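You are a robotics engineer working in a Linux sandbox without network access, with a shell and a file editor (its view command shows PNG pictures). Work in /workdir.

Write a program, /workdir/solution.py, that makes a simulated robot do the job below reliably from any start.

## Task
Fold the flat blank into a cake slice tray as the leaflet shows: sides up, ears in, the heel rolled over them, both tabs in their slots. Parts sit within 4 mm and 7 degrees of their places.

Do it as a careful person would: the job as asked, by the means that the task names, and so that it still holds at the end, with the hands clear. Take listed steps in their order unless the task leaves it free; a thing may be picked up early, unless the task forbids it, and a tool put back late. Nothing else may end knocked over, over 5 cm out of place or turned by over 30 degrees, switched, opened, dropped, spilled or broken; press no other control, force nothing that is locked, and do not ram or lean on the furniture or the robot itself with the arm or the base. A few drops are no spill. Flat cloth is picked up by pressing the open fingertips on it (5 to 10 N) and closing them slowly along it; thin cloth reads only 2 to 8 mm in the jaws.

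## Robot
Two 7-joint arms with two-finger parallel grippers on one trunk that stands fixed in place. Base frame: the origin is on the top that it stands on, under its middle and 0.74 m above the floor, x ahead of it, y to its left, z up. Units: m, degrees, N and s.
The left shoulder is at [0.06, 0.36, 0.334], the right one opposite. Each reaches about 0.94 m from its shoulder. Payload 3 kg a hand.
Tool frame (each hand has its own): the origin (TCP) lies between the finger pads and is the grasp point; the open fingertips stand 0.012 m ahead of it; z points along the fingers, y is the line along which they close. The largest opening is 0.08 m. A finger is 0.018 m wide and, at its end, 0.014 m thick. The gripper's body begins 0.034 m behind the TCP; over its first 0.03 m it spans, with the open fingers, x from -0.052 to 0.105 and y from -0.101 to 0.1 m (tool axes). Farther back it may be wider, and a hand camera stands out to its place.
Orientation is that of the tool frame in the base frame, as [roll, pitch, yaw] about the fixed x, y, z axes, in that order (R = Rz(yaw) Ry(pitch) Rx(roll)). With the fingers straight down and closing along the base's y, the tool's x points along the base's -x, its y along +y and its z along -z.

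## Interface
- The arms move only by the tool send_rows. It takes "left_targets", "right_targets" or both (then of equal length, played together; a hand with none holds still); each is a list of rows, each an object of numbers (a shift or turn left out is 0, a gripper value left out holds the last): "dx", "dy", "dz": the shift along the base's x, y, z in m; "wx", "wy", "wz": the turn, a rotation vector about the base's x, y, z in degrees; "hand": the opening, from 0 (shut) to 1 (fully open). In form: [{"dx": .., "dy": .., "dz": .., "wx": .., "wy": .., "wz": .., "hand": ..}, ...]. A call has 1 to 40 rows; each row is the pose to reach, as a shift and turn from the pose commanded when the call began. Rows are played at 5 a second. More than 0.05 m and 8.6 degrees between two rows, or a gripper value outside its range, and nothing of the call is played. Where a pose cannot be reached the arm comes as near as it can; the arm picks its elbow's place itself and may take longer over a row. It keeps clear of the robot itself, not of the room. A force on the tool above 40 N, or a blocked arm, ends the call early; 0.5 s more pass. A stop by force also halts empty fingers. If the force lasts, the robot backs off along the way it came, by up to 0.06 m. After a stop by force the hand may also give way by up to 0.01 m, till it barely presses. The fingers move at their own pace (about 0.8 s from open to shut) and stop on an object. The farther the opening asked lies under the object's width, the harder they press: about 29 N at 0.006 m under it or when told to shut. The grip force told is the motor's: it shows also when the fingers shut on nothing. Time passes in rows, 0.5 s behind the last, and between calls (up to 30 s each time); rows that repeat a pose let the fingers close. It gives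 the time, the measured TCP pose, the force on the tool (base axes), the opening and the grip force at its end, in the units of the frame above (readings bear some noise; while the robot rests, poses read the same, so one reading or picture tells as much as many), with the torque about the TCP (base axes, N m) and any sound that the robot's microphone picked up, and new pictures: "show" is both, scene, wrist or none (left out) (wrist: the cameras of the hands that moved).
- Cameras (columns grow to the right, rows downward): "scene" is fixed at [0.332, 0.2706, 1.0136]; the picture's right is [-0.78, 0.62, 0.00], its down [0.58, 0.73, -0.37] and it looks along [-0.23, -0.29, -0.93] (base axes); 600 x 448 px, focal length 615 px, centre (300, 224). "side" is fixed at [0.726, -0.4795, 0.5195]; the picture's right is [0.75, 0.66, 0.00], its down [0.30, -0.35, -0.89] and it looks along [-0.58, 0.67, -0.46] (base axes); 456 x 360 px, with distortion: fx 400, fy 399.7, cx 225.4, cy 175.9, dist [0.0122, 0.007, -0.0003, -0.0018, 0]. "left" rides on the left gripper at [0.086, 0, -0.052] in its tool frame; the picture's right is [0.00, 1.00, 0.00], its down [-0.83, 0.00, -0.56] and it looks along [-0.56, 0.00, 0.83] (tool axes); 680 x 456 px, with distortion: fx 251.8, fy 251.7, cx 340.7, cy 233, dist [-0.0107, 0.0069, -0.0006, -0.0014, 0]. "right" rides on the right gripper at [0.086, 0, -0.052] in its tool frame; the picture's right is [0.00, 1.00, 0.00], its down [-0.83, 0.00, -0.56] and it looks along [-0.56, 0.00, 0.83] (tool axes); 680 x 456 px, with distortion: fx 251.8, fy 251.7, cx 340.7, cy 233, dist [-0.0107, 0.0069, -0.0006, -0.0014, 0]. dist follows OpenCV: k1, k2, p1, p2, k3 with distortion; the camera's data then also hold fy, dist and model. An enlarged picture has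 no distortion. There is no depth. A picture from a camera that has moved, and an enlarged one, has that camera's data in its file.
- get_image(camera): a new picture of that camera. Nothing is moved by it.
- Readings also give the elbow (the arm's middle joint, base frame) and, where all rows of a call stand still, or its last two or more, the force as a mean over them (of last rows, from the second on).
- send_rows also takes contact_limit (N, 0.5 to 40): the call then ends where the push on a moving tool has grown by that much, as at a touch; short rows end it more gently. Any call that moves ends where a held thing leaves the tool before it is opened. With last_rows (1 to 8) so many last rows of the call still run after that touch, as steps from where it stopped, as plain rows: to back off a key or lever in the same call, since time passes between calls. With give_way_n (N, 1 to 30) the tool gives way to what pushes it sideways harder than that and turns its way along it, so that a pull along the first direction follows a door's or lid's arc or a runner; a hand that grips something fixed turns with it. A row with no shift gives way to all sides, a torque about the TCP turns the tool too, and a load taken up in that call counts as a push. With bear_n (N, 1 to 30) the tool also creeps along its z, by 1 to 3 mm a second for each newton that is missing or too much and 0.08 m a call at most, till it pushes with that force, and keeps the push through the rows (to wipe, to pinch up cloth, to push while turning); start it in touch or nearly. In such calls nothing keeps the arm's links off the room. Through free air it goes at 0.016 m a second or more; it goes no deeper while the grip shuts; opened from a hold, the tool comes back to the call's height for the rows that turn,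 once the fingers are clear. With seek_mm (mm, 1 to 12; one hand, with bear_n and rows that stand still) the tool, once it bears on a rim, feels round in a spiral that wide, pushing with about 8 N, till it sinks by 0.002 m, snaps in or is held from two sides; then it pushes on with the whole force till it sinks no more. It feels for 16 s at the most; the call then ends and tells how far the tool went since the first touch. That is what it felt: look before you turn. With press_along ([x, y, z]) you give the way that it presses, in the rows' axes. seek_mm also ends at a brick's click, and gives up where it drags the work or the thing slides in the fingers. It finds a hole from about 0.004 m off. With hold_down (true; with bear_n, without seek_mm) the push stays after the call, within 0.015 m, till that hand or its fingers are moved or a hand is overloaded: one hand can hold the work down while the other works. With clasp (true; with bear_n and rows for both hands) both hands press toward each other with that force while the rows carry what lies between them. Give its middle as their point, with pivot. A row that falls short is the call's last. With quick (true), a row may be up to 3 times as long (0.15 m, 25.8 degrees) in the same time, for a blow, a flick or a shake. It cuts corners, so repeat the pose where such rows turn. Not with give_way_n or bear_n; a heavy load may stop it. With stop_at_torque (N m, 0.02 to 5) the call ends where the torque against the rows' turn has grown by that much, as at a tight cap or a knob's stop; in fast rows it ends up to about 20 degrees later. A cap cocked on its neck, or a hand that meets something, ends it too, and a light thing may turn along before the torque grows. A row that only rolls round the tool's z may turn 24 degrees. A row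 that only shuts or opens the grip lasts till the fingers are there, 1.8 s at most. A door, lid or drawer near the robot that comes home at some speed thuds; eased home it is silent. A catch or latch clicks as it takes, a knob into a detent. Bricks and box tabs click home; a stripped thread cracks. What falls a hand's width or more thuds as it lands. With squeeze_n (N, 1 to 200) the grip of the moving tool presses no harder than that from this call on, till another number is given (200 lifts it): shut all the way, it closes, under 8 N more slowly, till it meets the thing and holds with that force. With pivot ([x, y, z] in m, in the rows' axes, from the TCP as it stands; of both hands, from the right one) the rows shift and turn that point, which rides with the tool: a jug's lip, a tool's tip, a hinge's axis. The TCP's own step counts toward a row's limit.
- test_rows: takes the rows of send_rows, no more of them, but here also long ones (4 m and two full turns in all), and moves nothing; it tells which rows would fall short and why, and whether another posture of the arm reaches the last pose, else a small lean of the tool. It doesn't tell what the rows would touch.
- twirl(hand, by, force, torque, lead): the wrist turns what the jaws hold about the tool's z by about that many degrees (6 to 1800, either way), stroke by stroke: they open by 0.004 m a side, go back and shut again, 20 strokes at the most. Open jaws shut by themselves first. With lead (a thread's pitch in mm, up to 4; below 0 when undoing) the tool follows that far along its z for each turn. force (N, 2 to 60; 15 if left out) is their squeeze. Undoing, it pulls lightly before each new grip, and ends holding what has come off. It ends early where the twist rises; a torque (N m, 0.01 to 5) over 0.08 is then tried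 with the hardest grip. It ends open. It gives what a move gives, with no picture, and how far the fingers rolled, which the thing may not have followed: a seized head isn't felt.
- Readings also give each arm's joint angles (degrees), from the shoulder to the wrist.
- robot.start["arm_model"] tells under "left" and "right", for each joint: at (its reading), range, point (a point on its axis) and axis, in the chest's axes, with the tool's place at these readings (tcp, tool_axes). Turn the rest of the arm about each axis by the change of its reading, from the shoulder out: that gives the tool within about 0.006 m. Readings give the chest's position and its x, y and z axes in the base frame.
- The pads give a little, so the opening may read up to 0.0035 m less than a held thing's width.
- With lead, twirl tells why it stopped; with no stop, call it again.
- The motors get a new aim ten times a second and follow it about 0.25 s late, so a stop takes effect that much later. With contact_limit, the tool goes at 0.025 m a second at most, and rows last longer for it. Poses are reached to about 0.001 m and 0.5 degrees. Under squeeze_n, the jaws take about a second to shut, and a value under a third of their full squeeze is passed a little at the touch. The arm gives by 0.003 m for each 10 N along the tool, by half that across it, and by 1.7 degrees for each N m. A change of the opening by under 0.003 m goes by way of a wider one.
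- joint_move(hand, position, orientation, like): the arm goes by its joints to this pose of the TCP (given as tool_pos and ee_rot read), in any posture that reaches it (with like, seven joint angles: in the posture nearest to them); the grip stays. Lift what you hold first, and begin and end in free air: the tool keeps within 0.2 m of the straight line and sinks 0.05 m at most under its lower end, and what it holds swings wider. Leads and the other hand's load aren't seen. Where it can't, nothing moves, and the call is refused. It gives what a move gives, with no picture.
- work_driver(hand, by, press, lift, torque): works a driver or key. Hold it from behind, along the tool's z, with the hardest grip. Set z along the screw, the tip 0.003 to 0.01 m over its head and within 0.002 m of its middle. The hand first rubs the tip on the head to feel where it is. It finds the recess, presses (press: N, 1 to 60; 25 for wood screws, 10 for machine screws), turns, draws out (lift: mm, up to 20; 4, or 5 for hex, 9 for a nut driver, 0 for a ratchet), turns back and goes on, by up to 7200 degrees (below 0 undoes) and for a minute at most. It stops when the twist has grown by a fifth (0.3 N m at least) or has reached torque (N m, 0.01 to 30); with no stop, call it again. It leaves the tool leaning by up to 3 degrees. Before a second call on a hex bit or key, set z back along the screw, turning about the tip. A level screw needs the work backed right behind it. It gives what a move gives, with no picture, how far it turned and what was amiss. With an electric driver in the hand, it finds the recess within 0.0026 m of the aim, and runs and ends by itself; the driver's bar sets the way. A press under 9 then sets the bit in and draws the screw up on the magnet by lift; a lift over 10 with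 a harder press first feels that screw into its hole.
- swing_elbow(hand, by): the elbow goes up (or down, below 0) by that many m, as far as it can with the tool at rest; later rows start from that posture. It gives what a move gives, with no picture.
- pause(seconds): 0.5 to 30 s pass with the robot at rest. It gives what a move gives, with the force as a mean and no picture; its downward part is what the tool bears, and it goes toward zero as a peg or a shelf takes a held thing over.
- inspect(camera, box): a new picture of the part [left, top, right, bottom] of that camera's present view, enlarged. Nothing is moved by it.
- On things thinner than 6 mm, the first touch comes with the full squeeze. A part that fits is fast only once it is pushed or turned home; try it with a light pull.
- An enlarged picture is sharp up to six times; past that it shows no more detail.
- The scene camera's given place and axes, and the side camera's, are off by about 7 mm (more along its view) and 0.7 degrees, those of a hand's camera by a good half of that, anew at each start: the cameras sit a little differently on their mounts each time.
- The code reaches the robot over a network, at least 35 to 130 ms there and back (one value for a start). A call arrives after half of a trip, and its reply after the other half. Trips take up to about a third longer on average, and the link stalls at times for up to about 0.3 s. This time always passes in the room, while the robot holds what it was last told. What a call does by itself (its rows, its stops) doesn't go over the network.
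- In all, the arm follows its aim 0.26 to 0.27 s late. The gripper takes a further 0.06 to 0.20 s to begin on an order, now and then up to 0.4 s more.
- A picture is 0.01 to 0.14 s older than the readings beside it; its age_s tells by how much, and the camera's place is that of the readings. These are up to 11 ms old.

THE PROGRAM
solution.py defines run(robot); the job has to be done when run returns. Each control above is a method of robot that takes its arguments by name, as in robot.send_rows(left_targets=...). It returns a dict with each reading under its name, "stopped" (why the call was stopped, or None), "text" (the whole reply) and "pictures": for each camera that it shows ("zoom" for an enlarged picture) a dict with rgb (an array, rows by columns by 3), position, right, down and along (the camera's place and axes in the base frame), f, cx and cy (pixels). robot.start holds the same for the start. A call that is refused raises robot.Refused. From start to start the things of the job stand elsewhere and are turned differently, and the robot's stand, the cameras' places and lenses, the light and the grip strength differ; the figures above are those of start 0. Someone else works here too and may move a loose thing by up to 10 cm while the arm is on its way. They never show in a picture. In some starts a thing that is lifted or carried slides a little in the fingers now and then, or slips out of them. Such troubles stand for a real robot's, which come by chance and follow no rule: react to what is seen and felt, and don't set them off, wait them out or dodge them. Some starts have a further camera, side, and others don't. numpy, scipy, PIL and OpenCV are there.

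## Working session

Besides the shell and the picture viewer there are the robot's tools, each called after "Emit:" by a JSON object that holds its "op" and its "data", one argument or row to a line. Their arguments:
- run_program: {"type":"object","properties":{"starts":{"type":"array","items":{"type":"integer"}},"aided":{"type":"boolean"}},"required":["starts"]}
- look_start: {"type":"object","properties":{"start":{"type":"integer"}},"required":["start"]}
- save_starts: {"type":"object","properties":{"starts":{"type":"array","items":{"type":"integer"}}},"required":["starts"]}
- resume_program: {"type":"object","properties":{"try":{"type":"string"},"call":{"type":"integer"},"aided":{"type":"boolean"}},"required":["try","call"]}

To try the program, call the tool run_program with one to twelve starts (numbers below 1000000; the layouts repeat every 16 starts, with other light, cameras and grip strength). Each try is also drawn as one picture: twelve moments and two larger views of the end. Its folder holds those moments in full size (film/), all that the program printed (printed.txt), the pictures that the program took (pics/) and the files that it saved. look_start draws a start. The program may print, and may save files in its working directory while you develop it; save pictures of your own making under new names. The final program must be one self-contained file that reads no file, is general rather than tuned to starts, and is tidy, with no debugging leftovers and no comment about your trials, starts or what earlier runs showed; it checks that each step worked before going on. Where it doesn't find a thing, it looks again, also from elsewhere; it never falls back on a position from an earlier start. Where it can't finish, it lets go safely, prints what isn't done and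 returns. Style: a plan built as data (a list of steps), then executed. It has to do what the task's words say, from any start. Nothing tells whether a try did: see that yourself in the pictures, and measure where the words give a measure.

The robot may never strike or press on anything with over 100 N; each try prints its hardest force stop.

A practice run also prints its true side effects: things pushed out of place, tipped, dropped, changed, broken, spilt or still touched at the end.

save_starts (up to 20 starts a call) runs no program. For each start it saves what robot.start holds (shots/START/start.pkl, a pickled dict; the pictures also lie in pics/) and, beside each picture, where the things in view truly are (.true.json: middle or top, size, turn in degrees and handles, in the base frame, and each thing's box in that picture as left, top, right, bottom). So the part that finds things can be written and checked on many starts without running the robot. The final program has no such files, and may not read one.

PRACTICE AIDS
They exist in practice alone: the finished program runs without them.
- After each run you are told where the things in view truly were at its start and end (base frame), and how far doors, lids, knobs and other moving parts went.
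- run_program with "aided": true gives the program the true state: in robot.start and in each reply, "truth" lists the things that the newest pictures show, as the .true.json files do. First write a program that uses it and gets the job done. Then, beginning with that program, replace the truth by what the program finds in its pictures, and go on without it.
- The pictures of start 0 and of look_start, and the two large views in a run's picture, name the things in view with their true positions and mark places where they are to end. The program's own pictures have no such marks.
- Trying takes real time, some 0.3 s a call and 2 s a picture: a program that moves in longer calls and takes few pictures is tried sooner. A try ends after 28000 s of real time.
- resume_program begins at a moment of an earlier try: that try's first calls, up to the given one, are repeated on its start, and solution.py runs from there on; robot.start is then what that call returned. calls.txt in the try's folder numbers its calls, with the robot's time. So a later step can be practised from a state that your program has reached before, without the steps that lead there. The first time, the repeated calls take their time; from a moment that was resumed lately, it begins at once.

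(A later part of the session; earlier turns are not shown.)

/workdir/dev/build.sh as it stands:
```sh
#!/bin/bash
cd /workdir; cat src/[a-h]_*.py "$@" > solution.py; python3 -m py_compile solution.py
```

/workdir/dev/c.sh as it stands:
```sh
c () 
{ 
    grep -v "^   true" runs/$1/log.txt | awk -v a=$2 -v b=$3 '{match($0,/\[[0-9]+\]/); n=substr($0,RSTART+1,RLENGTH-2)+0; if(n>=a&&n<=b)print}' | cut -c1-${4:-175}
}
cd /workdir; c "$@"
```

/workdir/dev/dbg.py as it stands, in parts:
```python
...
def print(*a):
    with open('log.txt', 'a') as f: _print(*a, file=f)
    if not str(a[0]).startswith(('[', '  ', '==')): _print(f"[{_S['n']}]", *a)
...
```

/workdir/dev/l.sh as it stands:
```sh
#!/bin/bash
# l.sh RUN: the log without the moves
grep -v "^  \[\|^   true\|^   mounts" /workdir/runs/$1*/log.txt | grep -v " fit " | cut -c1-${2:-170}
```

Emit:
{"op": "resume_program", "data": {
  "try": "084_start1010",
  "call": 204,
  "aided": true
}}

```text
start 1010: the program ran to its end; ended at 632 s after 78 calls; force stops 0; side effects: none; picture: runs/087_start1010/film.png
truly, at the start (base frame, m): cake slice blank middle [0.086, -0.157, 0.001], turned -87.0 degrees; leaflet middle [0.376, -0.102, 0.133], turned -85.0 degrees
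truly, at the end (base frame, m): cake slice blank middle [0.252, 0.222, 0.001], turned 171.0 degrees; cake slice blank heel wall middle [0.269, 0.339, 0.001], turned to 0.0 degrees (shut 90.0, open 0.0); cake slice blank left ear middle [0.345, 0.311, 0.025], turned to 0.1 degrees (shut 107.0, open 0.0); cake slice blank wall top middle [0.274, 0.371, 0.001], turned to 0.2 degrees (shut 90.0, open 0.0); cake slice blank inner wall middle [0.279, 0.4, 0.001], turned to 0.0 degrees (shut 90.0, open 0.0); cake slice blank right ear middle [0.191, 0.335, 0.026], turned to 0.2 degrees (shut 107.0, open 0.0); cake slice blank left side middle [0.296, 0.209, 0.026], turned to 55.5 degrees (shut 90.0, open 0.0); cake slice blank right side middle [0.208, 0.223, 0.027], turned to 59.4 degrees (shut 90.0, open 0.0); leaflet middle [0.376, -0.102, 0.133], turned -85.0 degrees
truly, parts that move: cake slice blank left ear turns from 107 (shut) to 0 (open) degrees: 0.1 at the start, 0.1 to 0.1 on the way, 0.1 at the end; cake slice blank heel wall turns from 90 (shut) to 0 (open) degrees: 0 at the start, 0 to 0.1 on the way, 0 at the end; cake slice blank wall top turns from 90 (shut) to 0 (open) degrees: 0.7 at the start, 0 to 0.7 on the way, 0.2 at the end; cake slice blank left side turns from 90 (shut) to 0 (open) degrees: 56.5 at the start, 55.5 to 56.5 on the way, 55.5 at the end; cake slice blank inner wall turns from 90 (shut) to 0 (open) degrees: -0 at the start, -0.1 to -0 on the way, 0 at the end; cake slice blank right side turns from 90 (shut) to 0 (open) degrees: 0 at the start, 0 to 118.9 on the way, 59.4 at the end; cake slice blank right ear turns from 107 (shut) to 0 (open) degrees: 0.1 at the start, 0.1 to 0.2 on the way, 0.2 at the end
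[282] where end: heel [-0.1  0.9] tip [-0.1 -0.4] yaw -0 [56. 59.  0.  0.  0.  0.  0.] tilt 0
```

```bash
cd /workdir; dev/l.sh 087 200; dev/c.sh 087_start1010 204 240 | awk '!/ fit /||!s[$1]++'; dev/build.sh dev/dbg.py; tar czf dev/keep/src_088.tgz src
```

```text
[208] leaflet [ 0.259 -0.083] -15 score 0.50
[208] setup R of 1: None t 43
[208] setup R of 30133: ease 20 merit 15 [0.265 0.31 ] -100 tip right 90 way 1 [[54, 20, 24, 134, -17, 29, -6], [27, 15, -27, 157, -143, -11, -46]] t 58
[208] setup R of 1: None t 58
  no leg
  no leg
  no leg
  no leg
  no leg
  no leg
  no leg
  no leg
  no leg
  no leg
  no leg
  no leg
  no leg
  no leg
  no leg
  no leg
  no leg
  no leg
  no leg
  no leg
  no leg
  no leg
  no leg
  no leg
  no leg
  no leg
  no leg
  no leg
  no leg
  no leg
  no leg
  no leg
  no leg
  no leg
  no leg
  no leg
  no leg
  no leg
  no leg
  no leg
[208] leg right way 1/4 steps 6/6 to [0.265 0.31 ] -100 q [38, 46, 40, 105, -27, 43, -86]
[226] setup R of 1: ease 15 merit 8 [0.259 0.314] -98 tip right 90 way 1 [[36, 24, 41, 133, -31, 32, 1], [25, 15, -26, 159, -143, -10, -45]] t 106
[226] leg right way 5/12 steps 2/2 to [0.265 0.31 ] -100 q [51, 66, 36, 64, -27, 61, -90]
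[239] setup R of 1: ease 20 merit 12 [0.265 0.309] -99 tip right 90 way 1 [[53, 19, 24, 134, -17, 29, -8], [27, 15, -27, 158, -143, -11, -45]] t 119
where end: heel [-0.1  0.9] tip [-0.1 -0.4] yaw -0 [56. 59.  0.  0.  0.  0.  0.] tilt 0
[206] fit 0.2095 0.3173 -94.0 moved [ 0.795 -1.471] 0.2 folds [56 0 0 0 0 0 0] agree 1.67 149 stray 0.00 doubt 0.2 0.3 0.1 | err 0.0 -0.6 -0.0 true [56 0 0 0 0 1 0]
[208] leaflet [ 0.259 -0.083] -15 score 0.50
[208] setup R of 1: None t 43
[208] setup R of 30133: ease 20 merit 15 [0.265 0.31 ] -100 tip right 90 way 1 [[54, 20, 24, 134, -17, 29, -6], [27, 15, -27, 157, -143, -11, -46]] t 58
[208] setup R of 1: None t 58
[208] leg right way 1/4 steps 6/6 to [0.265 0.31 ] -100 q [38, 46, 40, 105, -27, 43, -86]
  [209] join l n0 p 31.2 216.1 74.8 F -0.3 -0.5 1.1 g 80.2/0 q [41, 7, -31, 156, -112, 11, -32] dq 3
  [210] join l n0 p -47.9 200.5 96.7 F -0.3 0.6 0.0 g 80.2/0 q [32, 2, -16, 159, -71, 44, -24] dq 5
  [211] join l n0 p -113.6 119.1 120.6 F 0.5 -0.6 -0.2 g 80.2/0 q [26, -1, -20, 157, -37, 63, -30] dq 18
  [212] join l n0 p -67.2 43.2 153.2 F -0.7 0.4 -0.6 g 80.2/0 q [-8, -5, 4, 156, -2, 80, -35] dq 2
  [213] join l n0 p 81.3 108.2 298.5 F 0.7 0.3 0.0 g 80.2/0 q [16, -25, 11, 145, 4, 90, -10] dq 0
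  [214] join l n0 p -56.3 187.2 458.1 F -0.0 -1.1 0.8 g 80.2/0 q [1, -40, -1, 135, 0, 84, 1] dq 1
  [215] join r n0 p 65.4 2.9 71.2 F -0.2 -0.5 0.3 g 80.2/0 q [40, 43, 37, 106, -26, 43, -73] dq 1
  [216] join r n0 p 60.2 -9.1 59.8 F 0.5 0.3 -0.2 g 80.2/0 q [38, 46, 40, 105, -28, 43, -85] dq 1
[217] fit 0.2111 0.3180 -94.3 moved [-0.766 1.624] -0.3 folds [56 0 0 0 0 0 0] agree 0.48 74 stray 0.01 doubt 0.2 0.3 0.1 | err -0.8 0.5 -0.3 true [56 0 0 0 0 1 0]
  [218] send r n4 p 60.2 -9.3 6.3 F -0.1 -0.2 -0.2 g 80.2/0
  [219] send r n1 p 60.1 -8.9 4.3 F -0.1 -0.1 -0.4 g 80.2/0
  [220] send r n1 p 60.1 -9.0 3.5 F 0.5 -0.1 1.5 g 80.2/0
  [221] send r n1 p 59.8 -8.9 3.4 F 1.4 0.3 6.6 g 80.2/0
  [222] send r n1 p 59.2 -8.9 3.4 F 3.4 0.6 8.5 g 80.2/0
  [223] send r n21 p 63.1 39.6 3.4 F 1.4 -1.5 10.7 g 80.2/0
  [224] send r n1 p 59.4 -8.6 3.6 F -1.2 -0.3 2.2 g 80.2/0
  [225] send r n4 p 59.8 -7.9 89.6 F -0.0 0.3 -0.8 g 80.2/0
[226] fit 0.2590 0.3138 -97.8 moved [-3.845 -6.259] 1.7 folds [56 0 0 0 0 0 0] agree 0.96 143 stray 0.00 doubt 0.1 0.3 0.1 | err -0.3 1.1 0.2 true [56 0 0 0 0 1 0]
[226] setup R of 1: ease 15 merit 8 [0.259 0.314] -98 tip right 90 way 1 [[36, 24, 41, 133, -31, 32, 1], [25, 15, -26, 159, -143, -10, -45]] t 106
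[226] leg right way 5/12 steps 2/2 to [0.265 0.31 ] -100 q [51, 66, 36, 64, -27, 61, -90]
  [227] join r n0 p -58.9 -9.3 60.0 F -0.4 -1.0 -0.1 g 80.2/0 q [51, 66, 36, 64, -26, 61, -90] dq 0
[228] fit 0.2585 0.3141 -97.9 moved [-0.225 -0.501] -0.1 folds [56 0 0 0 0 0 0] agree 0.56 81 stray 0.00 doubt 0.2 0.2 0.1 | err -0.5 0.4 0.1 true [56 0 0 0 0 1 0]
  [229] send r n4 p -59.2 -8.4 7.2 F -0.1 0.5 0.2 g 80.2/0
  [230] send r n1 p -58.9 -8.5 4.3 F 0.6 -1.0 -0.2 g 80.2/0
  [231] send r n1 p -59.0 -8.2 3.6 F -0.0 0.2 2.3 g 80.2/0
  [232] send r n1 p -59.0 -8.1 3.4 F 2.6 -0.7 5.1 g 80.2/0
  [233] send r n1 p -59.0 -8.2 3.4 F -0.1 0.7 7.1 g 80.2/0
  [234] send r n1 p -59.0 -8.2 3.4 F 0.9 0.1 8.2 g 80.2/0
  [235] send r n3 p -56.2 0.1 3.6 F -0.5 -3.7 8.1 g 80.0/0
  [236] send r n1 p -58.8 -7.9 3.6 F -1.7 -1.8 4.5 g 80.0/0
  [237] send r n1 p -57.9 -7.8 3.8 F 0.2 0.3 1.0 g 79.9/0
  [238] send r n4 p -58.2 -7.9 89.3 F -1.0 -0.2 -0.1 g 79.9/0
[239] fit 0.2647 0.3093 -99.1 moved [0.913 0.222] 0.5 folds [56 0 0 0 0 0 0] agree 0.62 83 stray 0.00 doubt 0.2 0.3 0.1 | err 0.2 -0.2 -0.1 true [56 0 0 0 0 0 0]
[239] setup R of 1: ease 20 merit 12 [0.265 0.309] -99 tip right 90 way 1 [[53, 19, 24, 134, -17, 29, -8], [27, 15, -27, 158, -143, -11, -45]] t 119
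  [240] join r n0 p -47.0 18.8 180.1 F -0.2 -0.7 -0.2 g 79.9/0 q [48, 42, 29, 88, -22, 45, -43] dq 2
```

Emit:
{"op": "run_program", "data": {
  "starts": [306,322,338,354,310,308,309,311,318,317,313,307],
  "aided": true
}}

```text
start 306: the program ran to its end; ended at 976 s after 469 calls; force stops 0; side effects: none; picture: runs/088_start306/film.png
truly, at the start (base frame, m): cake slice blank middle [0.086, -0.157, 0.001], turned -87.0 degrees; leaflet middle [0.376, -0.102, 0.133], turned -85.0 degrees; leaflet middle [0.389, -0.91, 0.133], turned -90.0 degrees; letter y block middle [0.05, -0.59, 0.012], turned 93.0 degrees; letter e block middle [0.06, -0.66, 0.012], turned -80.0 degrees
truly, at the end (base frame, m): cake slice blank middle [0.259, -0.327, 0.001], turned -159.0 degrees
truly, parts that move: cake slice blank left side turns from 90 (shut) to 0 (open) degrees: -0 at the start, -0 to 116.9 on the way, 88.9 at the end; cake slice blank right side turns from 90 (shut) to 0 (open) degrees: -0 at the start, -0 to 117.5 on the way, 86.8 at the end; cake slice blank left ear turns from 107 (shut) to 0 (open) degrees: -0 at the start, -0 to 107.4 on the way, 107.1 at the end; cake slice blank heel wall turns from 90 (shut) to 0 (open) degrees: -0 at the start, -0.2 to 90.7 on the way, 90.4 at the end; cake slice blank right ear turns from 107 (shut) to 0 (open) degrees: -0 at the start, -0 to 107 on the way, 106.9 at the end; cake slice blank wall top turns from 90 (shut) to 0 (open) degrees: -0 at the start, -0.1 to 102 on the way, 87.3 at the end; cake slice blank inner wall turns from 90 (shut) to 0 (open) degrees: -0 at the start, -0.1 to 107.2 on the way, 92.7 at the end
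[340] REFUSED joint_move was refused: it found no way there; nothing moved {'left': [73, -13, -39, 144, -110, -10, -141], 'right': [88, 28, -39, 148, -116, -20, 71]} left [68.0, -14.0, -14.0, 127.0, -84.0, 42.0, -88.0] [ 0.462 -0.07   0.482]
[468] the tray is folded

start 322: the program ran to its end; ended at 900 s after 452 calls; force stops 1, the hardest at 40 N; side effects: none; picture: runs/088_start322/film.png
truly, at the start (base frame, m): cake slice blank middle [0.086, -0.157, 0.001], turned -87.0 degrees; leaflet middle [0.376, -0.102, 0.133], turned -85.0 degrees; leaflet middle [0.389, -0.91, 0.133], turned -90.0 degrees
truly, at the end (base frame, m): cake slice blank middle [0.252, -0.325, 0.001], turned -159.0 degrees
truly, parts that move: cake slice blank left side turns from 90 (shut) to 0 (open) degrees: -0 at the start, -0 to 117.9 on the way, 88.3 at the end; cake slice blank right side turns from 90 (shut) to 0 (open) degrees: -0 at the start, -0 to 120 on the way, 88 at the end; cake slice blank left ear turns from 107 (shut) to 0 (open) degrees: -0 at the start, -0 to 107.3 on the way, 106.9 at the end; cake slice blank heel wall turns from 90 (shut) to 0 (open) degrees: -0 at the start, -0.5 to 90.8 on the way, 90.1 at the end; cake slice blank right ear turns from 107 (shut) to 0 (open) degrees: -0 at the start, -0 to 107.2 on the way, 106.9 at the end; cake slice blank wall top turns from 90 (shut) to 0 (open) degrees: -0 at the start, -0.2 to 102.1 on the way, 87.2 at the end; cake slice blank inner wall turns from 90 (shut) to 0 (open) degrees: -0 at the start, -0.1 to 104.2 on the way, 92.1 at the end
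[452] the tray is folded

start 338: the program ran to its end; ended at 894 s after 420 calls; force stops 0; side effects: none; picture: runs/088_start338/film.png
truly, at the start (base frame, m): cake slice blank middle [0.086, -0.157, 0.001], turned -87.0 degrees; leaflet middle [0.376, -0.102, 0.133], turned -85.0 degrees
truly, at the end (base frame, m): cake slice blank middle [0.25, -0.321, 0.001], turned -153.0 degrees
truly, parts that move: cake slice blank left side turns from 90 (shut) to 0 (open) degrees: -0 at the start, -0 to 117.3 on the way, 88.8 at the end; cake slice blank right side turns from 90 (shut) to 0 (open) degrees: -0 at the start, -0 to 118.3 on the way, 86.8 at the end; cake slice blank left ear turns from 107 (shut) to 0 (open) degrees: -0 at the start, -0 to 107.5 on the way, 107 at the end; cake slice blank heel wall turns from 90 (shut) to 0 (open) degrees: -0 at the start, -0.2 to 90.8 on the way, 90.4 at the end; cake slice blank right ear turns from 107 (shut) to 0 (open) degrees: -0 at the start, -0 to 107 on the way, 106.9 at the end; cake slice blank wall top turns from 90 (shut) to 0 (open) degrees: -0 at the start, -0.2 to 102.9 on the way, 87.2 at the end; cake slice blank inner wall turns from 90 (shut) to 0 (open) degrees: -0 at the start, -0 to 103.4 on the way, 92.7 at the end
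[420] the tray is folded

start 354: the program ran to its end; ended at 935 s after 465 calls; force stops 0; side effects: none; picture: runs/088_start354/film.png
truly, at the start (base frame, m): cake slice blank middle [0.086, -0.157, 0.001], turned -87.0 degrees; leaflet middle [0.376, -0.102, 0.133], turned -85.0 degrees; cake slice blank right side middle [0.1, -0.214, 0.001], turned to -0.0 degrees (shut 90.0, open 0.0); letter y block middle [0.05, -0.59, 0.012], turned 93.0 degrees
truly, at the end (base frame, m): cake slice blank middle [0.244, 0.241, 0.001], turned -61.0 degrees
truly, parts that move: cake slice blank right side turns from 90 (shut) to 0 (open) degrees: -0 at the start, -0 to 119.8 on the way, 87.8 at the end; cake slice blank left side turns from 90 (shut) to 0 (open) degrees: -0 at the start, -0 to 117.6 on the way, 87.4 at the end; cake slice blank left ear turns from 107 (shut) to 0 (open) degrees: -0 at the start, -0 to 107.2 on the way, 106.9 at the end; cake slice blank heel wall turns from 90 (shut) to 0 (open) degrees: -0 at the start, -0.1 to 91 on the way, 90.2 at the end; cake slice blank right ear turns from 107 (shut) to 0 (open) degrees: -0 at the start, -0 to 119.1 on the way, 106.9 at the end; cake slice blank wall top turns from 90 (shut) to 0 (open) degrees: -0 at the start, -0 to 105.4 on the way, 87.2 at the end; cake slice blank inner wall turns from 90 (shut) to 0 (open) degrees: -0 at the start, -0.1 to 106.1 on the way, 92.7 at the end
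[465] the tray is folded

start 310: the program ran to its end; ended at 513 s after 243 calls; force stops 0; side effects: none; picture: runs/088_start310/film.png
truly, at the start (base frame, m): cake slice blank middle [0.174, 0.033, 0.001], turned -9.0 degrees; leaflet middle [0.513, 0.047, 0.133], turned -90.0 degrees; cake slice blank right ear middle [0.248, -0.078, 0.001], turned to -0.0 degrees (shut 107.0, open 0.0); cake slice blank right side middle [0.232, 0.034, 0.001], turned to -0.0 degrees (shut 90.0, open 0.0); cake slice blank wall top middle [0.15, -0.115, 0.001], turned to -0.0 degrees (shut 90.0, open 0.0); cake slice blank inner wall middle [0.146, -0.145, 0.001], turned to -0.0 degrees (shut 90.0, open 0.0); cake slice blank heel wall middle [0.155, -0.083, 0.001], turned to -0.0 degrees (shut 90.0, open 0.0)
truly, at the end (base frame, m): cake slice blank middle [0.342, -0.01, 0.001], turned 1.0 degrees
truly, parts that move: cake slice blank right ear turns from 107 (shut) to 0 (open) degrees: -0 at the start, -0 to 107.5 on the way, 106.9 at the end; cake slice blank right side turns from 90 (shut) to 0 (open) degrees: -0 at the start, -0 to 117.4 on the way, 88.2 at the end; cake slice blank wall top turns from 90 (shut) to 0 (open) degrees: -0 at the start, -0 to 106.4 on the way, 87 at the end; cake slice blank inner wall turns from 90 (shut) to 0 (open) degrees: -0 at the start, -0 to 101.4 on the way, 92.3 at the end; cake slice blank heel wall turns from 90 (shut) to 0 (open) degrees: -0 at the start, -0.1 to 90.9 on the way, 90 at the end; cake slice blank left side turns from 90 (shut) to 0 (open) degrees: -0 at the start, -0 to 117.4 on the way, 88.2 at the end; cake slice blank left ear turns from 107 (shut) to 0 (open) degrees: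 -0 at the start, -0 to 107.4 on the way, 106.9 at the end
[243] the tray is folded

start 308: the program ran to its end; ended at 527 s after 282 calls; force stops 1, the hardest at 40 N; side effects: none; picture: runs/088_start308/film.png
truly, at the start (base frame, m): cake slice blank middle [0.187, -0.039, 0.001], turned -61.0 degrees; leaflet middle [0.478, -0.11, 0.133], turned -87.0 degrees
truly, at the end (base frame, m): cake slice blank middle [0.357, 0.158, 0.001], turned -40.0 degrees
truly, parts that move: cake slice blank heel wall turns from 90 (shut) to 0 (open) degrees: -0 at the start, -0.1 to 90.9 on the way, 90.3 at the end; cake slice blank left side turns from 90 (shut) to 0 (open) degrees: -0 at the start, -0 to 121.4 on the way, 88.6 at the end; cake slice blank left ear turns from 107 (shut) to 0 (open) degrees: -0 at the start, -0 to 107.5 on the way, 107 at the end; cake slice blank wall top turns from 90 (shut) to 0 (open) degrees: -0 at the start, -0.1 to 105.2 on the way, 87.2 at the end; cake slice blank right side turns from 90 (shut) to 0 (open) degrees: -0 at the start, -0 to 119 on the way, 87.2 at the end; cake slice blank right ear turns from 107 (shut) to 0 (open) degrees: -0 at the start, -0 to 107.2 on the way, 106.9 at the end; cake slice blank inner wall turns from 90 (shut) to 0 (open) degrees: -0 at the start, -0 to 100.6 on the way, 92.1 at the end
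[282] the tray is folded

start 309: the program ran to its end; ended at 611 s after 311 calls; force stops 0; side effects: none; picture: runs/088_start309/film.png
truly, at the start (base frame, m): cake slice blank middle [0.139, 0.013, 0.001], turned 2.0 degrees; leaflet middle [0.41, -0.127, 0.133], turned -103.0 degrees; cake slice blank right side middle [0.196, 0.025, 0.001], turned to -0.0 degrees (shut 90.0, open 0.0)
truly, at the end (base frame, m): cake slice blank middle [0.277, 0.205, 0.001], turned -19.0 degrees
truly, parts that move: cake slice blank right side turns from 90 (shut) to 0 (open) degrees: -0 at the start, -0 to 119 on the way, 88.1 at the end; cake slice blank right ear turns from 107 (shut) to 0 (open) degrees: -0 at the start, -0 to 135.3 on the way, 106.9 at the end; cake slice blank left side turns from 90 (shut) to 0 (open) degrees: -0 at the start, -0 to 118.3 on the way, 87.6 at the end; cake slice blank heel wall turns from 90 (shut) to 0 (open) degrees: -0 at the start, -0.1 to 90.9 on the way, 90.2 at the end; cake slice blank wall top turns from 90 (shut) to 0 (open) degrees: -0 at the start, -0 to 106.2 on the way, 87.4 at the end; cake slice blank inner wall turns from 90 (shut) to 0 (open) degrees: -0 at the start, -0 to 100.2 on the way, 92.4 at the end; cake slice blank left ear turns from 107 (shut) to 0 (open) degrees: -0 at the start, -0 to 107.3 on the way, 106.9 at the end
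[311] the tray is folded

start 311: the program ran to its end; ended at 547 s after 274 calls; force stops 0; side effects: none; picture: runs/088_start311/film.png
truly, at the start (base frame, m): cake slice blank middle [0.293, -0.001, 0.001], turned -148.0 degrees; leaflet middle [0.514, -0.135, 0.133], turned -88.0 degrees; cake slice blank left side middle [0.347, 0.021, 0.001], turned to -0.0 degrees (shut 90.0, open 0.0); cake slice blank right side middle [0.249, -0.041, 0.001], turned to -0.0 degrees (shut 90.0, open 0.0); cake slice blank left ear middle [0.317, 0.13, 0.001], turned to -0.0 degrees (shut 107.0, open 0.0); cake slice blank heel wall middle [0.23, 0.098, 0.001], turned to -0.0 degrees (shut 90.0, open 0.0); cake slice blank right ear middle [0.164, 0.033, 0.001], turned to -0.0 degrees (shut 107.0, open 0.0); cake slice blank wall top middle [0.212, 0.126, 0.001], turned to -0.0 degrees (shut 90.0, open 0.0)
truly, at the end (base frame, m): cake slice blank middle [0.373, 0.143, 0.001], turned -39.0 degrees
truly, parts that move: cake slice blank left side turns from 90 (shut) to 0 (open) degrees: -0 at the start, -0 to 117.9 on the way, 87.6 at the end; cake slice blank right side turns from 90 (shut) to 0 (open) degrees: -0 at the start, -0 to 117.5 on the way, 87.5 at the end; cake slice blank left ear turns from 107 (shut) to 0 (open) degrees: -0 at the start, -0 to 107.4 on the way, 106.9 at the end; cake slice blank heel wall turns from 90 (shut) to 0 (open) degrees: -0 at the start, -0.1 to 91.1 on the way, 90.2 at the end; cake slice blank right ear turns from 107 (shut) to 0 (open) degrees: -0 at the start, -0 to 107.5 on the way, 106.9 at the end; cake slice blank wall top turns from 90 (shut) to 0 (open) degrees: -0 at the start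, -0 to 103.9 on the way, 87 at the end; cake slice blank inner wall turns from 90 (shut) to 0 (open) degrees: -0 at the start, -0 to 104.6 on the way, 92.3 at the end
[274] the tray is folded

start 318: the program ran to its end; ended at 809 s after 421 calls; force stops 0; side effects: none; picture: runs/088_start318/film.png
truly, at the start (base frame, m): cake slice blank middle [0.076, -0.194, 0.001], turned 124.0 degrees; leaflet middle [0.409, 0.026, 0.133], turned -81.0 degrees; cake slice blank inner wall middle [0.225, -0.092, 0.001], turned to -0.0 degrees (shut 90.0, open 0.0); cake slice blank wall top middle [0.2, -0.109, 0.001], turned to -0.0 degrees (shut 90.0, open 0.0); cake slice blank heel wall middle [0.174, -0.127, 0.001], turned to -0.0 degrees (shut 90.0, open 0.0); cake slice blank left ear middle [0.208, -0.213, 0.001], turned to -0.0 degrees (shut 107.0, open 0.0); cake slice blank right ear middle [0.106, -0.063, 0.001], turned to -0.0 degrees (shut 107.0, open 0.0); cake slice blank left side middle [0.1, -0.247, 0.001], turned to -0.0 degrees (shut 90.0, open 0.0)
truly, at the end (base frame, m): cake slice blank middle [0.278, -0.21, 0.001], turned -158.0 degrees
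truly, parts that move: cake slice blank inner wall turns from 90 (shut) to 0 (open) degrees: -0 at the start, -0 to 99.7 on the way, 92.7 at the end; cake slice blank wall top turns from 90 (shut) to 0 (open) degrees: -0 at the start, -0 to 101.5 on the way, 87.3 at the end; cake slice blank heel wall turns from 90 (shut) to 0 (open) degrees: -0 at the start, -0.1 to 90.8 on the way, 90.4 at the end; cake slice blank left ear turns from 107 (shut) to 0 (open) degrees: -0 at the start, -0 to 128.6 on the way, 107 at the end; cake slice blank right ear turns from 107 (shut) to 0 (open) degrees: -0 at the start, -0 to 107 on the way, 106.9 at the end; cake slice blank left side turns from 90 (shut) to 0 (open) degrees: -0 at the start, -0 to 118 on the way, 88.6 at the end; cake slice blank right side turns from 90 (shut) to 0 (open) degrees: -0 at the start, -0 to 116.5 on the way, 87 at the end
[421] the tray is folded

start 317: the program ran to its end; ended at 638 s after 321 calls; force stops 1, the hardest at 40 N; side effects: none; picture: runs/088_start317/film.png
truly, at the start (base frame, m): cake slice blank middle [0.249, -0.129, 0.001], turned 172.0 degrees; leaflet middle [0.484, -0.117, 0.133], turned -89.0 degrees; cake slice blank left ear middle [0.352, -0.044, 0.001], turned to -0.0 degrees (shut 107.0, open 0.0); cake slice blank wall top middle [0.27, 0.02, 0.001], turned to -0.0 degrees (shut 90.0, open 0.0); cake slice blank inner wall middle [0.275, 0.05, 0.001], turned to -0.0 degrees (shut 90.0, open 0.0); cake slice blank heel wall middle [0.266, -0.012, 0.001], turned to -0.0 degrees (shut 90.0, open 0.0); cake slice blank left side middle [0.304, -0.147, 0.001], turned to -0.0 degrees (shut 90.0, open 0.0); letter y block middle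 [0.15, -0.49, 0.012], turned 93.0 degrees; cake slice blank right ear middle [0.173, -0.019, 0.001], turned to -0.0 degrees (shut 107.0, open 0.0); cake slice blank right side middle [0.19, -0.131, 0.001], turned to -0.0 degrees (shut 90.0, open 0.0); leaflet middle [0.489, -0.81, 0.133], turned -90.0 degrees
truly, at the end (base frame, m): cake slice blank middle [0.373, 0.142, 0.001], turned -39.0 degrees
truly, parts that move: cake slice blank left ear turns from 107 (shut) to 0 (open) degrees: -0 at the start, -0 to 107.4 on the way, 107 at the end; cake slice blank wall top turns from 90 (shut) to 0 (open) degrees: -0 at the start, -0 to 103.7 on the way, 87.7 at the end; cake slice blank inner wall turns from 90 (shut) to 0 (open) degrees: -0 at the start, -0 to 100.5 on the way, 92.1 at the end; cake slice blank heel wall turns from 90 (shut) to 0 (open) degrees: -0 at the start, -0.1 to 90.4 on the way, 89.8 at the end; cake slice blank left side turns from 90 (shut) to 0 (open) degrees: -0 at the start, -0 to 117.2 on the way, 90.1 at the end; cake slice blank right ear turns from 107 (shut) to 0 (open) degrees: -0 at the start, -0 to 124.5 on the way, 106.9 at the end; cake slice blank right side turns from 90 (shut) to 0 (open) degrees: -0 at the start, -0 to 117.7 on the way, 89.1 at the end
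[222] turn the right ear in: the right hand stopped in row 37 (left hand): the force on the tool passed its limit at 40 N (the readings are from after the stop); the commanded pose is now the measured one
[321] the tray is folded

start 313: the program ran to its end; ended at 553 s after 319 calls; force stops 1, the hardest at 40 N; side effects: none; picture: runs/088_start313/film.png
truly, at the start (base frame, m): cake slice blank middle [0.228, -0.094, 0.001], turned 35.0 degrees; leaflet middle [0.492, -0.094, 0.133], turned -97.0 degrees; cake slice blank right ear middle [0.359, -0.123, 0.001], turned to -0.0 degrees (shut 107.0, open 0.0); letter e block middle [0.16, -0.56, 0.012], turned -80.0 degrees; cake slice blank right side middle [0.27, -0.052, 0.001], turned to -0.0 degrees (shut 90.0, open 0.0); letter y block middle [0.15, -0.49, 0.012], turned 93.0 degrees; leaflet middle [0.489, -0.81, 0.133], turned -90.0 degrees; cake slice blank heel wall middle [0.295, -0.19, 0.001], turned to -0.0 degrees (shut 90.0, open 0.0); cake slice blank inner wall middle [0.331, -0.242, 0.001], turned to -0.0 degrees (shut 90.0, open 0.0); cake slice blank wall top middle [0.314, -0.217, 0.001], turned to -0.0 degrees (shut 90.0, open 0.0); keeper plate middle [0.275, -0.81, 0.017], turned -90.0 degrees; letter b block middle [0.08, -0.55, 0.012], turned -96.0 degrees; keeper rest middle [0.275, -0.81, 0.007], turned -90.0 degrees; letter k block middle [0.07, -0.48, 0.012], turned -82.0 degrees; cake slice blank left side middle [0.175, -0.118, 0.001], turned to -0.0 degrees (shut 90.0, open 0.0); cake slice blank left ear middle [0.21, -0.226, 0.001], turned to -0.0 degrees (shut 107.0, open 0.0)
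truly, at the end (base frame, m): cake slice blank middle [0.353, 0.153, 0.001], turned -41.0 degrees
truly, parts that move: cake slice blank right ear turns from 107 (shut) to 0 (open) degrees: -0 at the start, -0 to 107.6 on the way, 106.9 at the end; cake slice blank right side turns from 90 (shut) to 0 (open) degrees: -0 at the start, -0 to 117.7 on the way, 87.4 at the end; cake slice blank heel wall turns from 90 (shut) to 0 (open) degrees: -0 at the start, -0.1 to 91.2 on the way, 90.3 at the end; cake slice blank inner wall turns from 90 (shut) to 0 (open) degrees: -0 at the start, -0.1 to 104.8 on the way, 91.6 at the end; cake slice blank wall top turns from 90 (shut) to 0 (open) degrees: -0 at the start, -0.1 to 105.2 on the way, 87.7 at the end; cake slice blank left side turns from 90 (shut) to 0 (open) degrees: -0 at the start, -0 to 118 on the way, 87.4 at the end; cake slice blank left ear turns from 107 (shut) to 0 (open) degrees: -0 at the start, -0 to 107.5 on the way, 106.9 at the end
[319] the tray is folded

start 307: the program ran to its end; ended at 584 s after 309 calls; force stops 0; side effects: none; picture: runs/088_start307/film.png
truly, at the start (base frame, m): cake slice blank middle [0.17, -0.032, 0.001], turned 68.0 degrees; leaflet middle [0.504, 0.01, 0.133], turned -89.0 degrees; cake slice blank inner wall middle [0.338, -0.098, 0.001], turned to -0.0 degrees (shut 90.0, open 0.0); cake slice blank wall top middle [0.31, -0.087, 0.001], turned to -0.0 degrees (shut 90.0, open 0.0); cake slice blank right ear middle [0.295, 0.016, 0.001], turned to -0.0 degrees (shut 107.0, open 0.0); cake slice blank left ear middle [0.228, -0.152, 0.001], turned to -0.0 degrees (shut 107.0, open 0.0); cake slice blank heel wall middle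 [0.28, -0.075, 0.001], turned to -0.0 degrees (shut 90.0, open 0.0)
truly, at the end (base frame, m): cake slice blank middle [0.279, -0.205, 0.001], turned -159.0 degrees
truly, parts that move: cake slice blank inner wall turns from 90 (shut) to 0 (open) degrees: -0 at the start, -0 to 106.5 on the way, 92.4 at the end; cake slice blank wall top turns from 90 (shut) to 0 (open) degrees: -0 at the start, -0 to 103 on the way, 86.9 at the end; cake slice blank right ear turns from 107 (shut) to 0 (open) degrees: -0 at the start, -0 to 107.4 on the way, 106.9 at the end; cake slice blank left ear turns from 107 (shut) to 0 (open) degrees: -0 at the start, -0 to 107.4 on the way, 106.9 at the end; cake slice blank heel wall turns from 90 (shut) to 0 (open) degrees: -0 at the start, -0.1 to 91 on the way, 90.2 at the end; cake slice blank left side turns from 90 (shut) to 0 (open) degrees: -0 at the start, -0 to 117.4 on the way, 87.7 at the end; cake slice blank right side turns from 90 (shut) to 0 (open) degrees: -0 at the start, -0 to 118.1 on the way, 87.7 at the end
[309] the tray is folded
```

```bash
cd /workdir && dev/build.sh && for d in runs/088_*; do echo "== $d"; grep -E "STOP|LEAFLET MOVED|REFUSED|CRASH|no leg" $d/log.txt | cut -c1-200 | uniq -c | head -8; done; dev/c.sh 088_start317 205 240 200 | awk '!/ fit /||!s[$1]++'
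```

```text
== runs/088_start306
      1 REFUSED joint_move was refused: it found no way there; nothing moved {'left': [73, -13, -39, 144, -110, -10, -141], 'right': [88, 28, -39, 148, -116, -20, 71]} left [68.0, -14.0, -14.0, 127.0, -84.0, 
== runs/088_start307
== runs/088_start308
      1   [245] send r n21 p 6.2 -0.8 32.7 F 0.9 -0.4 1.8 g 19.4/1 STOP stopped in row 21 (right hand): the held thing left the tool; the commanded pose is now the measured one
      1   [249] send r n1 p 5.7 0.1 31.9 F -0.5 0.6 0.9 g 15.9/2 STOP stopped in row 1 (right hand): the held thing left the tool; the commanded pose is now the measured one
      1   [255] send r n12 p 0.1 -0.2 34.1 F -0.6 -0.8 1.6 g 6.3/14 STOP stopped in row 6 (left hand): the force on the tool passed its limit at 40 N (the readings are from after the stop); the commanded pose
== runs/088_start309
== runs/088_start310
      1   [214] send r n21 p 6.0 0.2 32.3 F -0.7 0.4 0.4 g 16.0/2 STOP stopped in row 21 (right hand): the held thing left the tool; the commanded pose is now the measured one
== runs/088_start311
      1 [127] LEAFLET MOVED [0.514, -0.135, 0.133] [0.518, -0.143, 0.133] -88.0
== runs/088_start313
      1   [247] send r n12 p 0.8 0.3 34.0 F 0.8 0.5 1.9 g 10.1/20 STOP stopped in row 6 (left hand): the force on the tool passed its limit at 40 N (the readings are from after the stop); the commanded pose i
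== runs/088_start317
      1 [159] LEAFLET MOVED [0.484, -0.117, 0.133] [0.489, -0.119, 0.133] -90.0
      1   [222] send r n39 p -48.2 -23.1 41.5 F -1.7 -0.6 0.0 g 80.0/0 STOP stopped in row 37 (left hand): the force on the tool passed its limit at 40 N (the readings are from after the stop); the commanded 
== runs/088_start318
== runs/088_start322
      1 [311] LEAFLET MOVED [0.376, -0.102, 0.133] [0.378, -0.103, 0.133] -86.0
      1 [315] LEAFLET MOVED [0.378, -0.103, 0.133] [0.379, -0.103, 0.133] -86.0
      1   [363] send l n34 p 36.8 6.5 3.5 F -1.2 0.1 1.5 g 79.8/0 STOP stopped in row 28 (left hand): the force on the tool passed its limit at 40 N (the readings are from after the stop); the commanded pose 
== runs/088_start338
      1 [297] LEAFLET MOVED [0.376, -0.102, 0.133] [0.376, -0.103, 0.133] -85.0
      1 [300] LEAFLET MOVED [0.376, -0.103, 0.133] [0.377, -0.103, 0.133] -85.0
      1 [304] LEAFLET MOVED [0.377, -0.103, 0.133] [0.377, -0.103, 0.133] -86.0
== runs/088_start354
  [205] send l n1 p 167.4 -0.5 17.6 F 0.4 2.5 10.5 g 15.9/10
  [206] send l n1 p 168.0 -0.7 15.4 F 1.6 3.8 11.9 g 15.8/11
  [207] send l n1 p 168.1 -0.8 14.4 F 2.8 1.2 13.5 g 15.3/10
  [208] send l n1 p 167.9 -0.8 14.3 F 2.2 0.5 16.8 g 14.9/10
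  [209] send l n1 p 167.6 -1.0 14.3 F 1.9 1.3 19.9 g 14.9/10
[211] fit 0.2989 0.0753 49.3 moved [ 0.355 -0.988] -0.2 folds [92 91 0 0 0 0 0] agree 0.57 76 stray 0.01 doubt 0.2 0.3 0.1 | err -0.3 -0.3 0.3 true [90 91 0 0 0 1 0]
  [212] send r n6 p -65.9 83.1 40.9 F -0.2 -0.3 0.0 g 80.1/0
  [213] send r n39 p -72.1 36.7 43.0 F -0.4 -0.2 -0.2 g 80.1/0
  [214] send r n2 p -73.5 37.0 91.1 F 0.5 -0.9 -0.5 g 80.1/0
  [215] send r n2 p -59.5 0.4 89.9 F -0.5 0.1 -0.3 g 80.1/0
[217] fit 0.3037 0.0703 51.6 moved [-0.645 -6.915] 2.3 folds [93 93 91 0 0 0 0] agree 0.52 69 stray 0.00 doubt 0.2 0.3 0.2 | err -0.1 -0.2 -0.4 true [90 92 87 0 0 1 0]
== [217] turn the right ear in t 1300
  [218] send l n1 p 167.9 -0.5 14.1 F 1.6 -1.4 19.6 g 14.5/11
[220] fit 0.3040 0.0696 51.8 moved [-0.377 -0.577] 0.2 folds [94 93 91 0 0 0 0] agree 0.51 62 stray 0.00 doubt 0.2 0.3 0.2 | err -1.1 0.3 -0.2 true [90 92 87 0 0 1 0]
  [221] send r n6 p -64.5 -84.4 41.8 F -0.1 0.2 -0.3 g 80.1/0
  [222] send r n39 p -48.2 -23.1 41.5 F -1.7 -0.6 0.0 g 80.0/0 STOP stopped in row 37 (left hand): the force on the tool passed its limit at 40 N (the readings are from after the stop); the commanded 
  [223] send r n2 p -48.7 -23.6 90.0 F 0.2 0.1 -0.3 g 80.1/0
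  [224] send l n1 p 168.9 -0.7 15.8 F -0.6 -0.1 0.3 g 14.5/10
  [225] send l n5 p 168.6 -0.4 15.6 F -1.1 0.3 0.3 g 80.0/0
  [226] send l n1 p 168.6 -0.4 18.4 F 0.2 -0.9 1.3 g 80.0/0
  [227] send l n2 p 203.8 -1.7 20.7 F 0.7 0.4 0.4 g 80.0/0
  [228] send l n3 p 203.7 -1.8 89.7 F -0.4 -0.1 0.0 g 80.0/0
[230] fit 0.2994 0.0690 50.6 moved [-3.255 3.181] -1.1 folds [57 58 88 46 0 0 0] agree 1.16 123 stray 0.00 doubt 0.4 0.5 0.1 | err 1.1 -0.3 0.6 true [58 58 87 87 0 1 0]
== [230] turn the right ear in t 1335
[232] leaflet [ 0.397 -0.126] 0 score 0.62
[232] setup ears of 1: ease 20 merit 12 [0.299 0.069] 51 tip left -90 way 1 [[-8, 3, 28, 158, -5, 19, -105], [16, 11, 43, 150, -20, 23, -64]] t 1340
[232] setup ears of 30133: ease 20 merit 12 [0.299 0.069] 51 tip left -90 way 1 [[-8, 3, 28, 158, -5, 19, -105], [16, 11, 43, 150, -20, 23, -64]] t 1372
[232] setup ears of 1: ease 20 merit 12 [0.299 0.069] 51 tip left -90 way 1 [[-8, 3, 28, 158, -5, 19, -105], [16, 11, 43, 150, -20, 23, -64]] t 1372
  [233] join l n0 p 200.4 -0.7 90.3 F 0.1 0.5 -0.4 g 80.0/0 q [-11, 4, 30, 158, -4, 19, -106] dq 2
  [234] join r n0 p -60.2 0.0 90.6 F -0.6 0.3 -0.6 g 80.1/0 q [15, 11, 43, 150, -20, 24, -64] dq 0
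[236] fit 0.2991 0.0692 50.5 moved [-0.076 0.412] -0.1 folds [57 58 89 47 0 0 0] agree 1.02 111 stray 0.00 doubt 0.3 0.3 0.1 | err 1.0 -0.0 0.5 true [58 58 87 87 0 1 0]
  [237] send l n4 p 199.3 -0.7 20.1 F -0.5 0.3 -0.4 g 80.0/0
  [238] send l n5 p 164.5 1.9 19.1 F -0.1 0.2 0.4 g 80.0/0
  [239] send l n5 p 164.3 1.6 19.0 F -0.2 0.4 -1.0 g 16.9/10
  [240] send l n1 p 164.4 1.4 18.7 F 1.4 2.4 8.7 g 16.9/11
```

```bash
cd /workdir && python3 - <<'E'
import re,glob
import numpy as np
for f in sorted(glob.glob('runs/088_*/log.txt')):
    last={}
    for l in open(f):
        m=re.match(r'\[(\d+)\] fit .*folds \[(.*?)\].*stray ([\d.]+).*\| err (\S+) (\S+) (\S+) true \[(.*?)\]',l)
        if m: last.setdefault(int(m[1]),[]).append(m)
    bad=[]
    for n,ms in last.items():
        errs=[]
        for m in ms:
            b=np.array(m[2].split(),float);t=np.array(m[7].split(),float);ok=t>-90
            errs.append((np.abs(b-t)[ok].max() if ok.any() else 0, np.hypot(float(m[4]),float(m[5])), float(m[3])))
        e=min(errs)
        if e[0]>12 or e[1]>5 or e[2]>.03: bad.append((n,len(ms),[round(float(x),2) for x in e]))
    print(f[5:17],len(last),bad)
E
```

```text
088_start306 43 []
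088_start307 30 []
088_start308 29 []
088_start309 33 [(239, 5, [44.0, 0.67, 0.0]), (247, 1, [40.0, 2.06, 0.0])]
088_start310 23 []
088_start311 29 []
088_start313 26 []
088_start317 33 [(236, 1, [40.0, 1.0, 0.0]), (246, 1, [40.0, 0.5, 0.0])]
088_start318 43 [(257, 5, [38.0, 1.81, 0.0]), (259, 1, [37.0, 2.11, 0.0]), (265, 5, [31.0, 1.44, 0.04])]
088_start322 46 [(109, 1, [0.0, 5.74, 0.0]), (117, 1, [0.0, 5.02, 0.0]), (118, 1, [0.0, 5.02, 0.0]), (346, 3, [9.0, 3.26, 0.14])]
088_start338 42 [(111, 1, [0.0, 5.03, 0.0]), (393, 11, [9.0, 1.08, 0.04])]
088_start354 46 [(126, 1, [0.0, 5.16, 0.0]), (304, 5, [27.0, 2.44, 0.0])]
```

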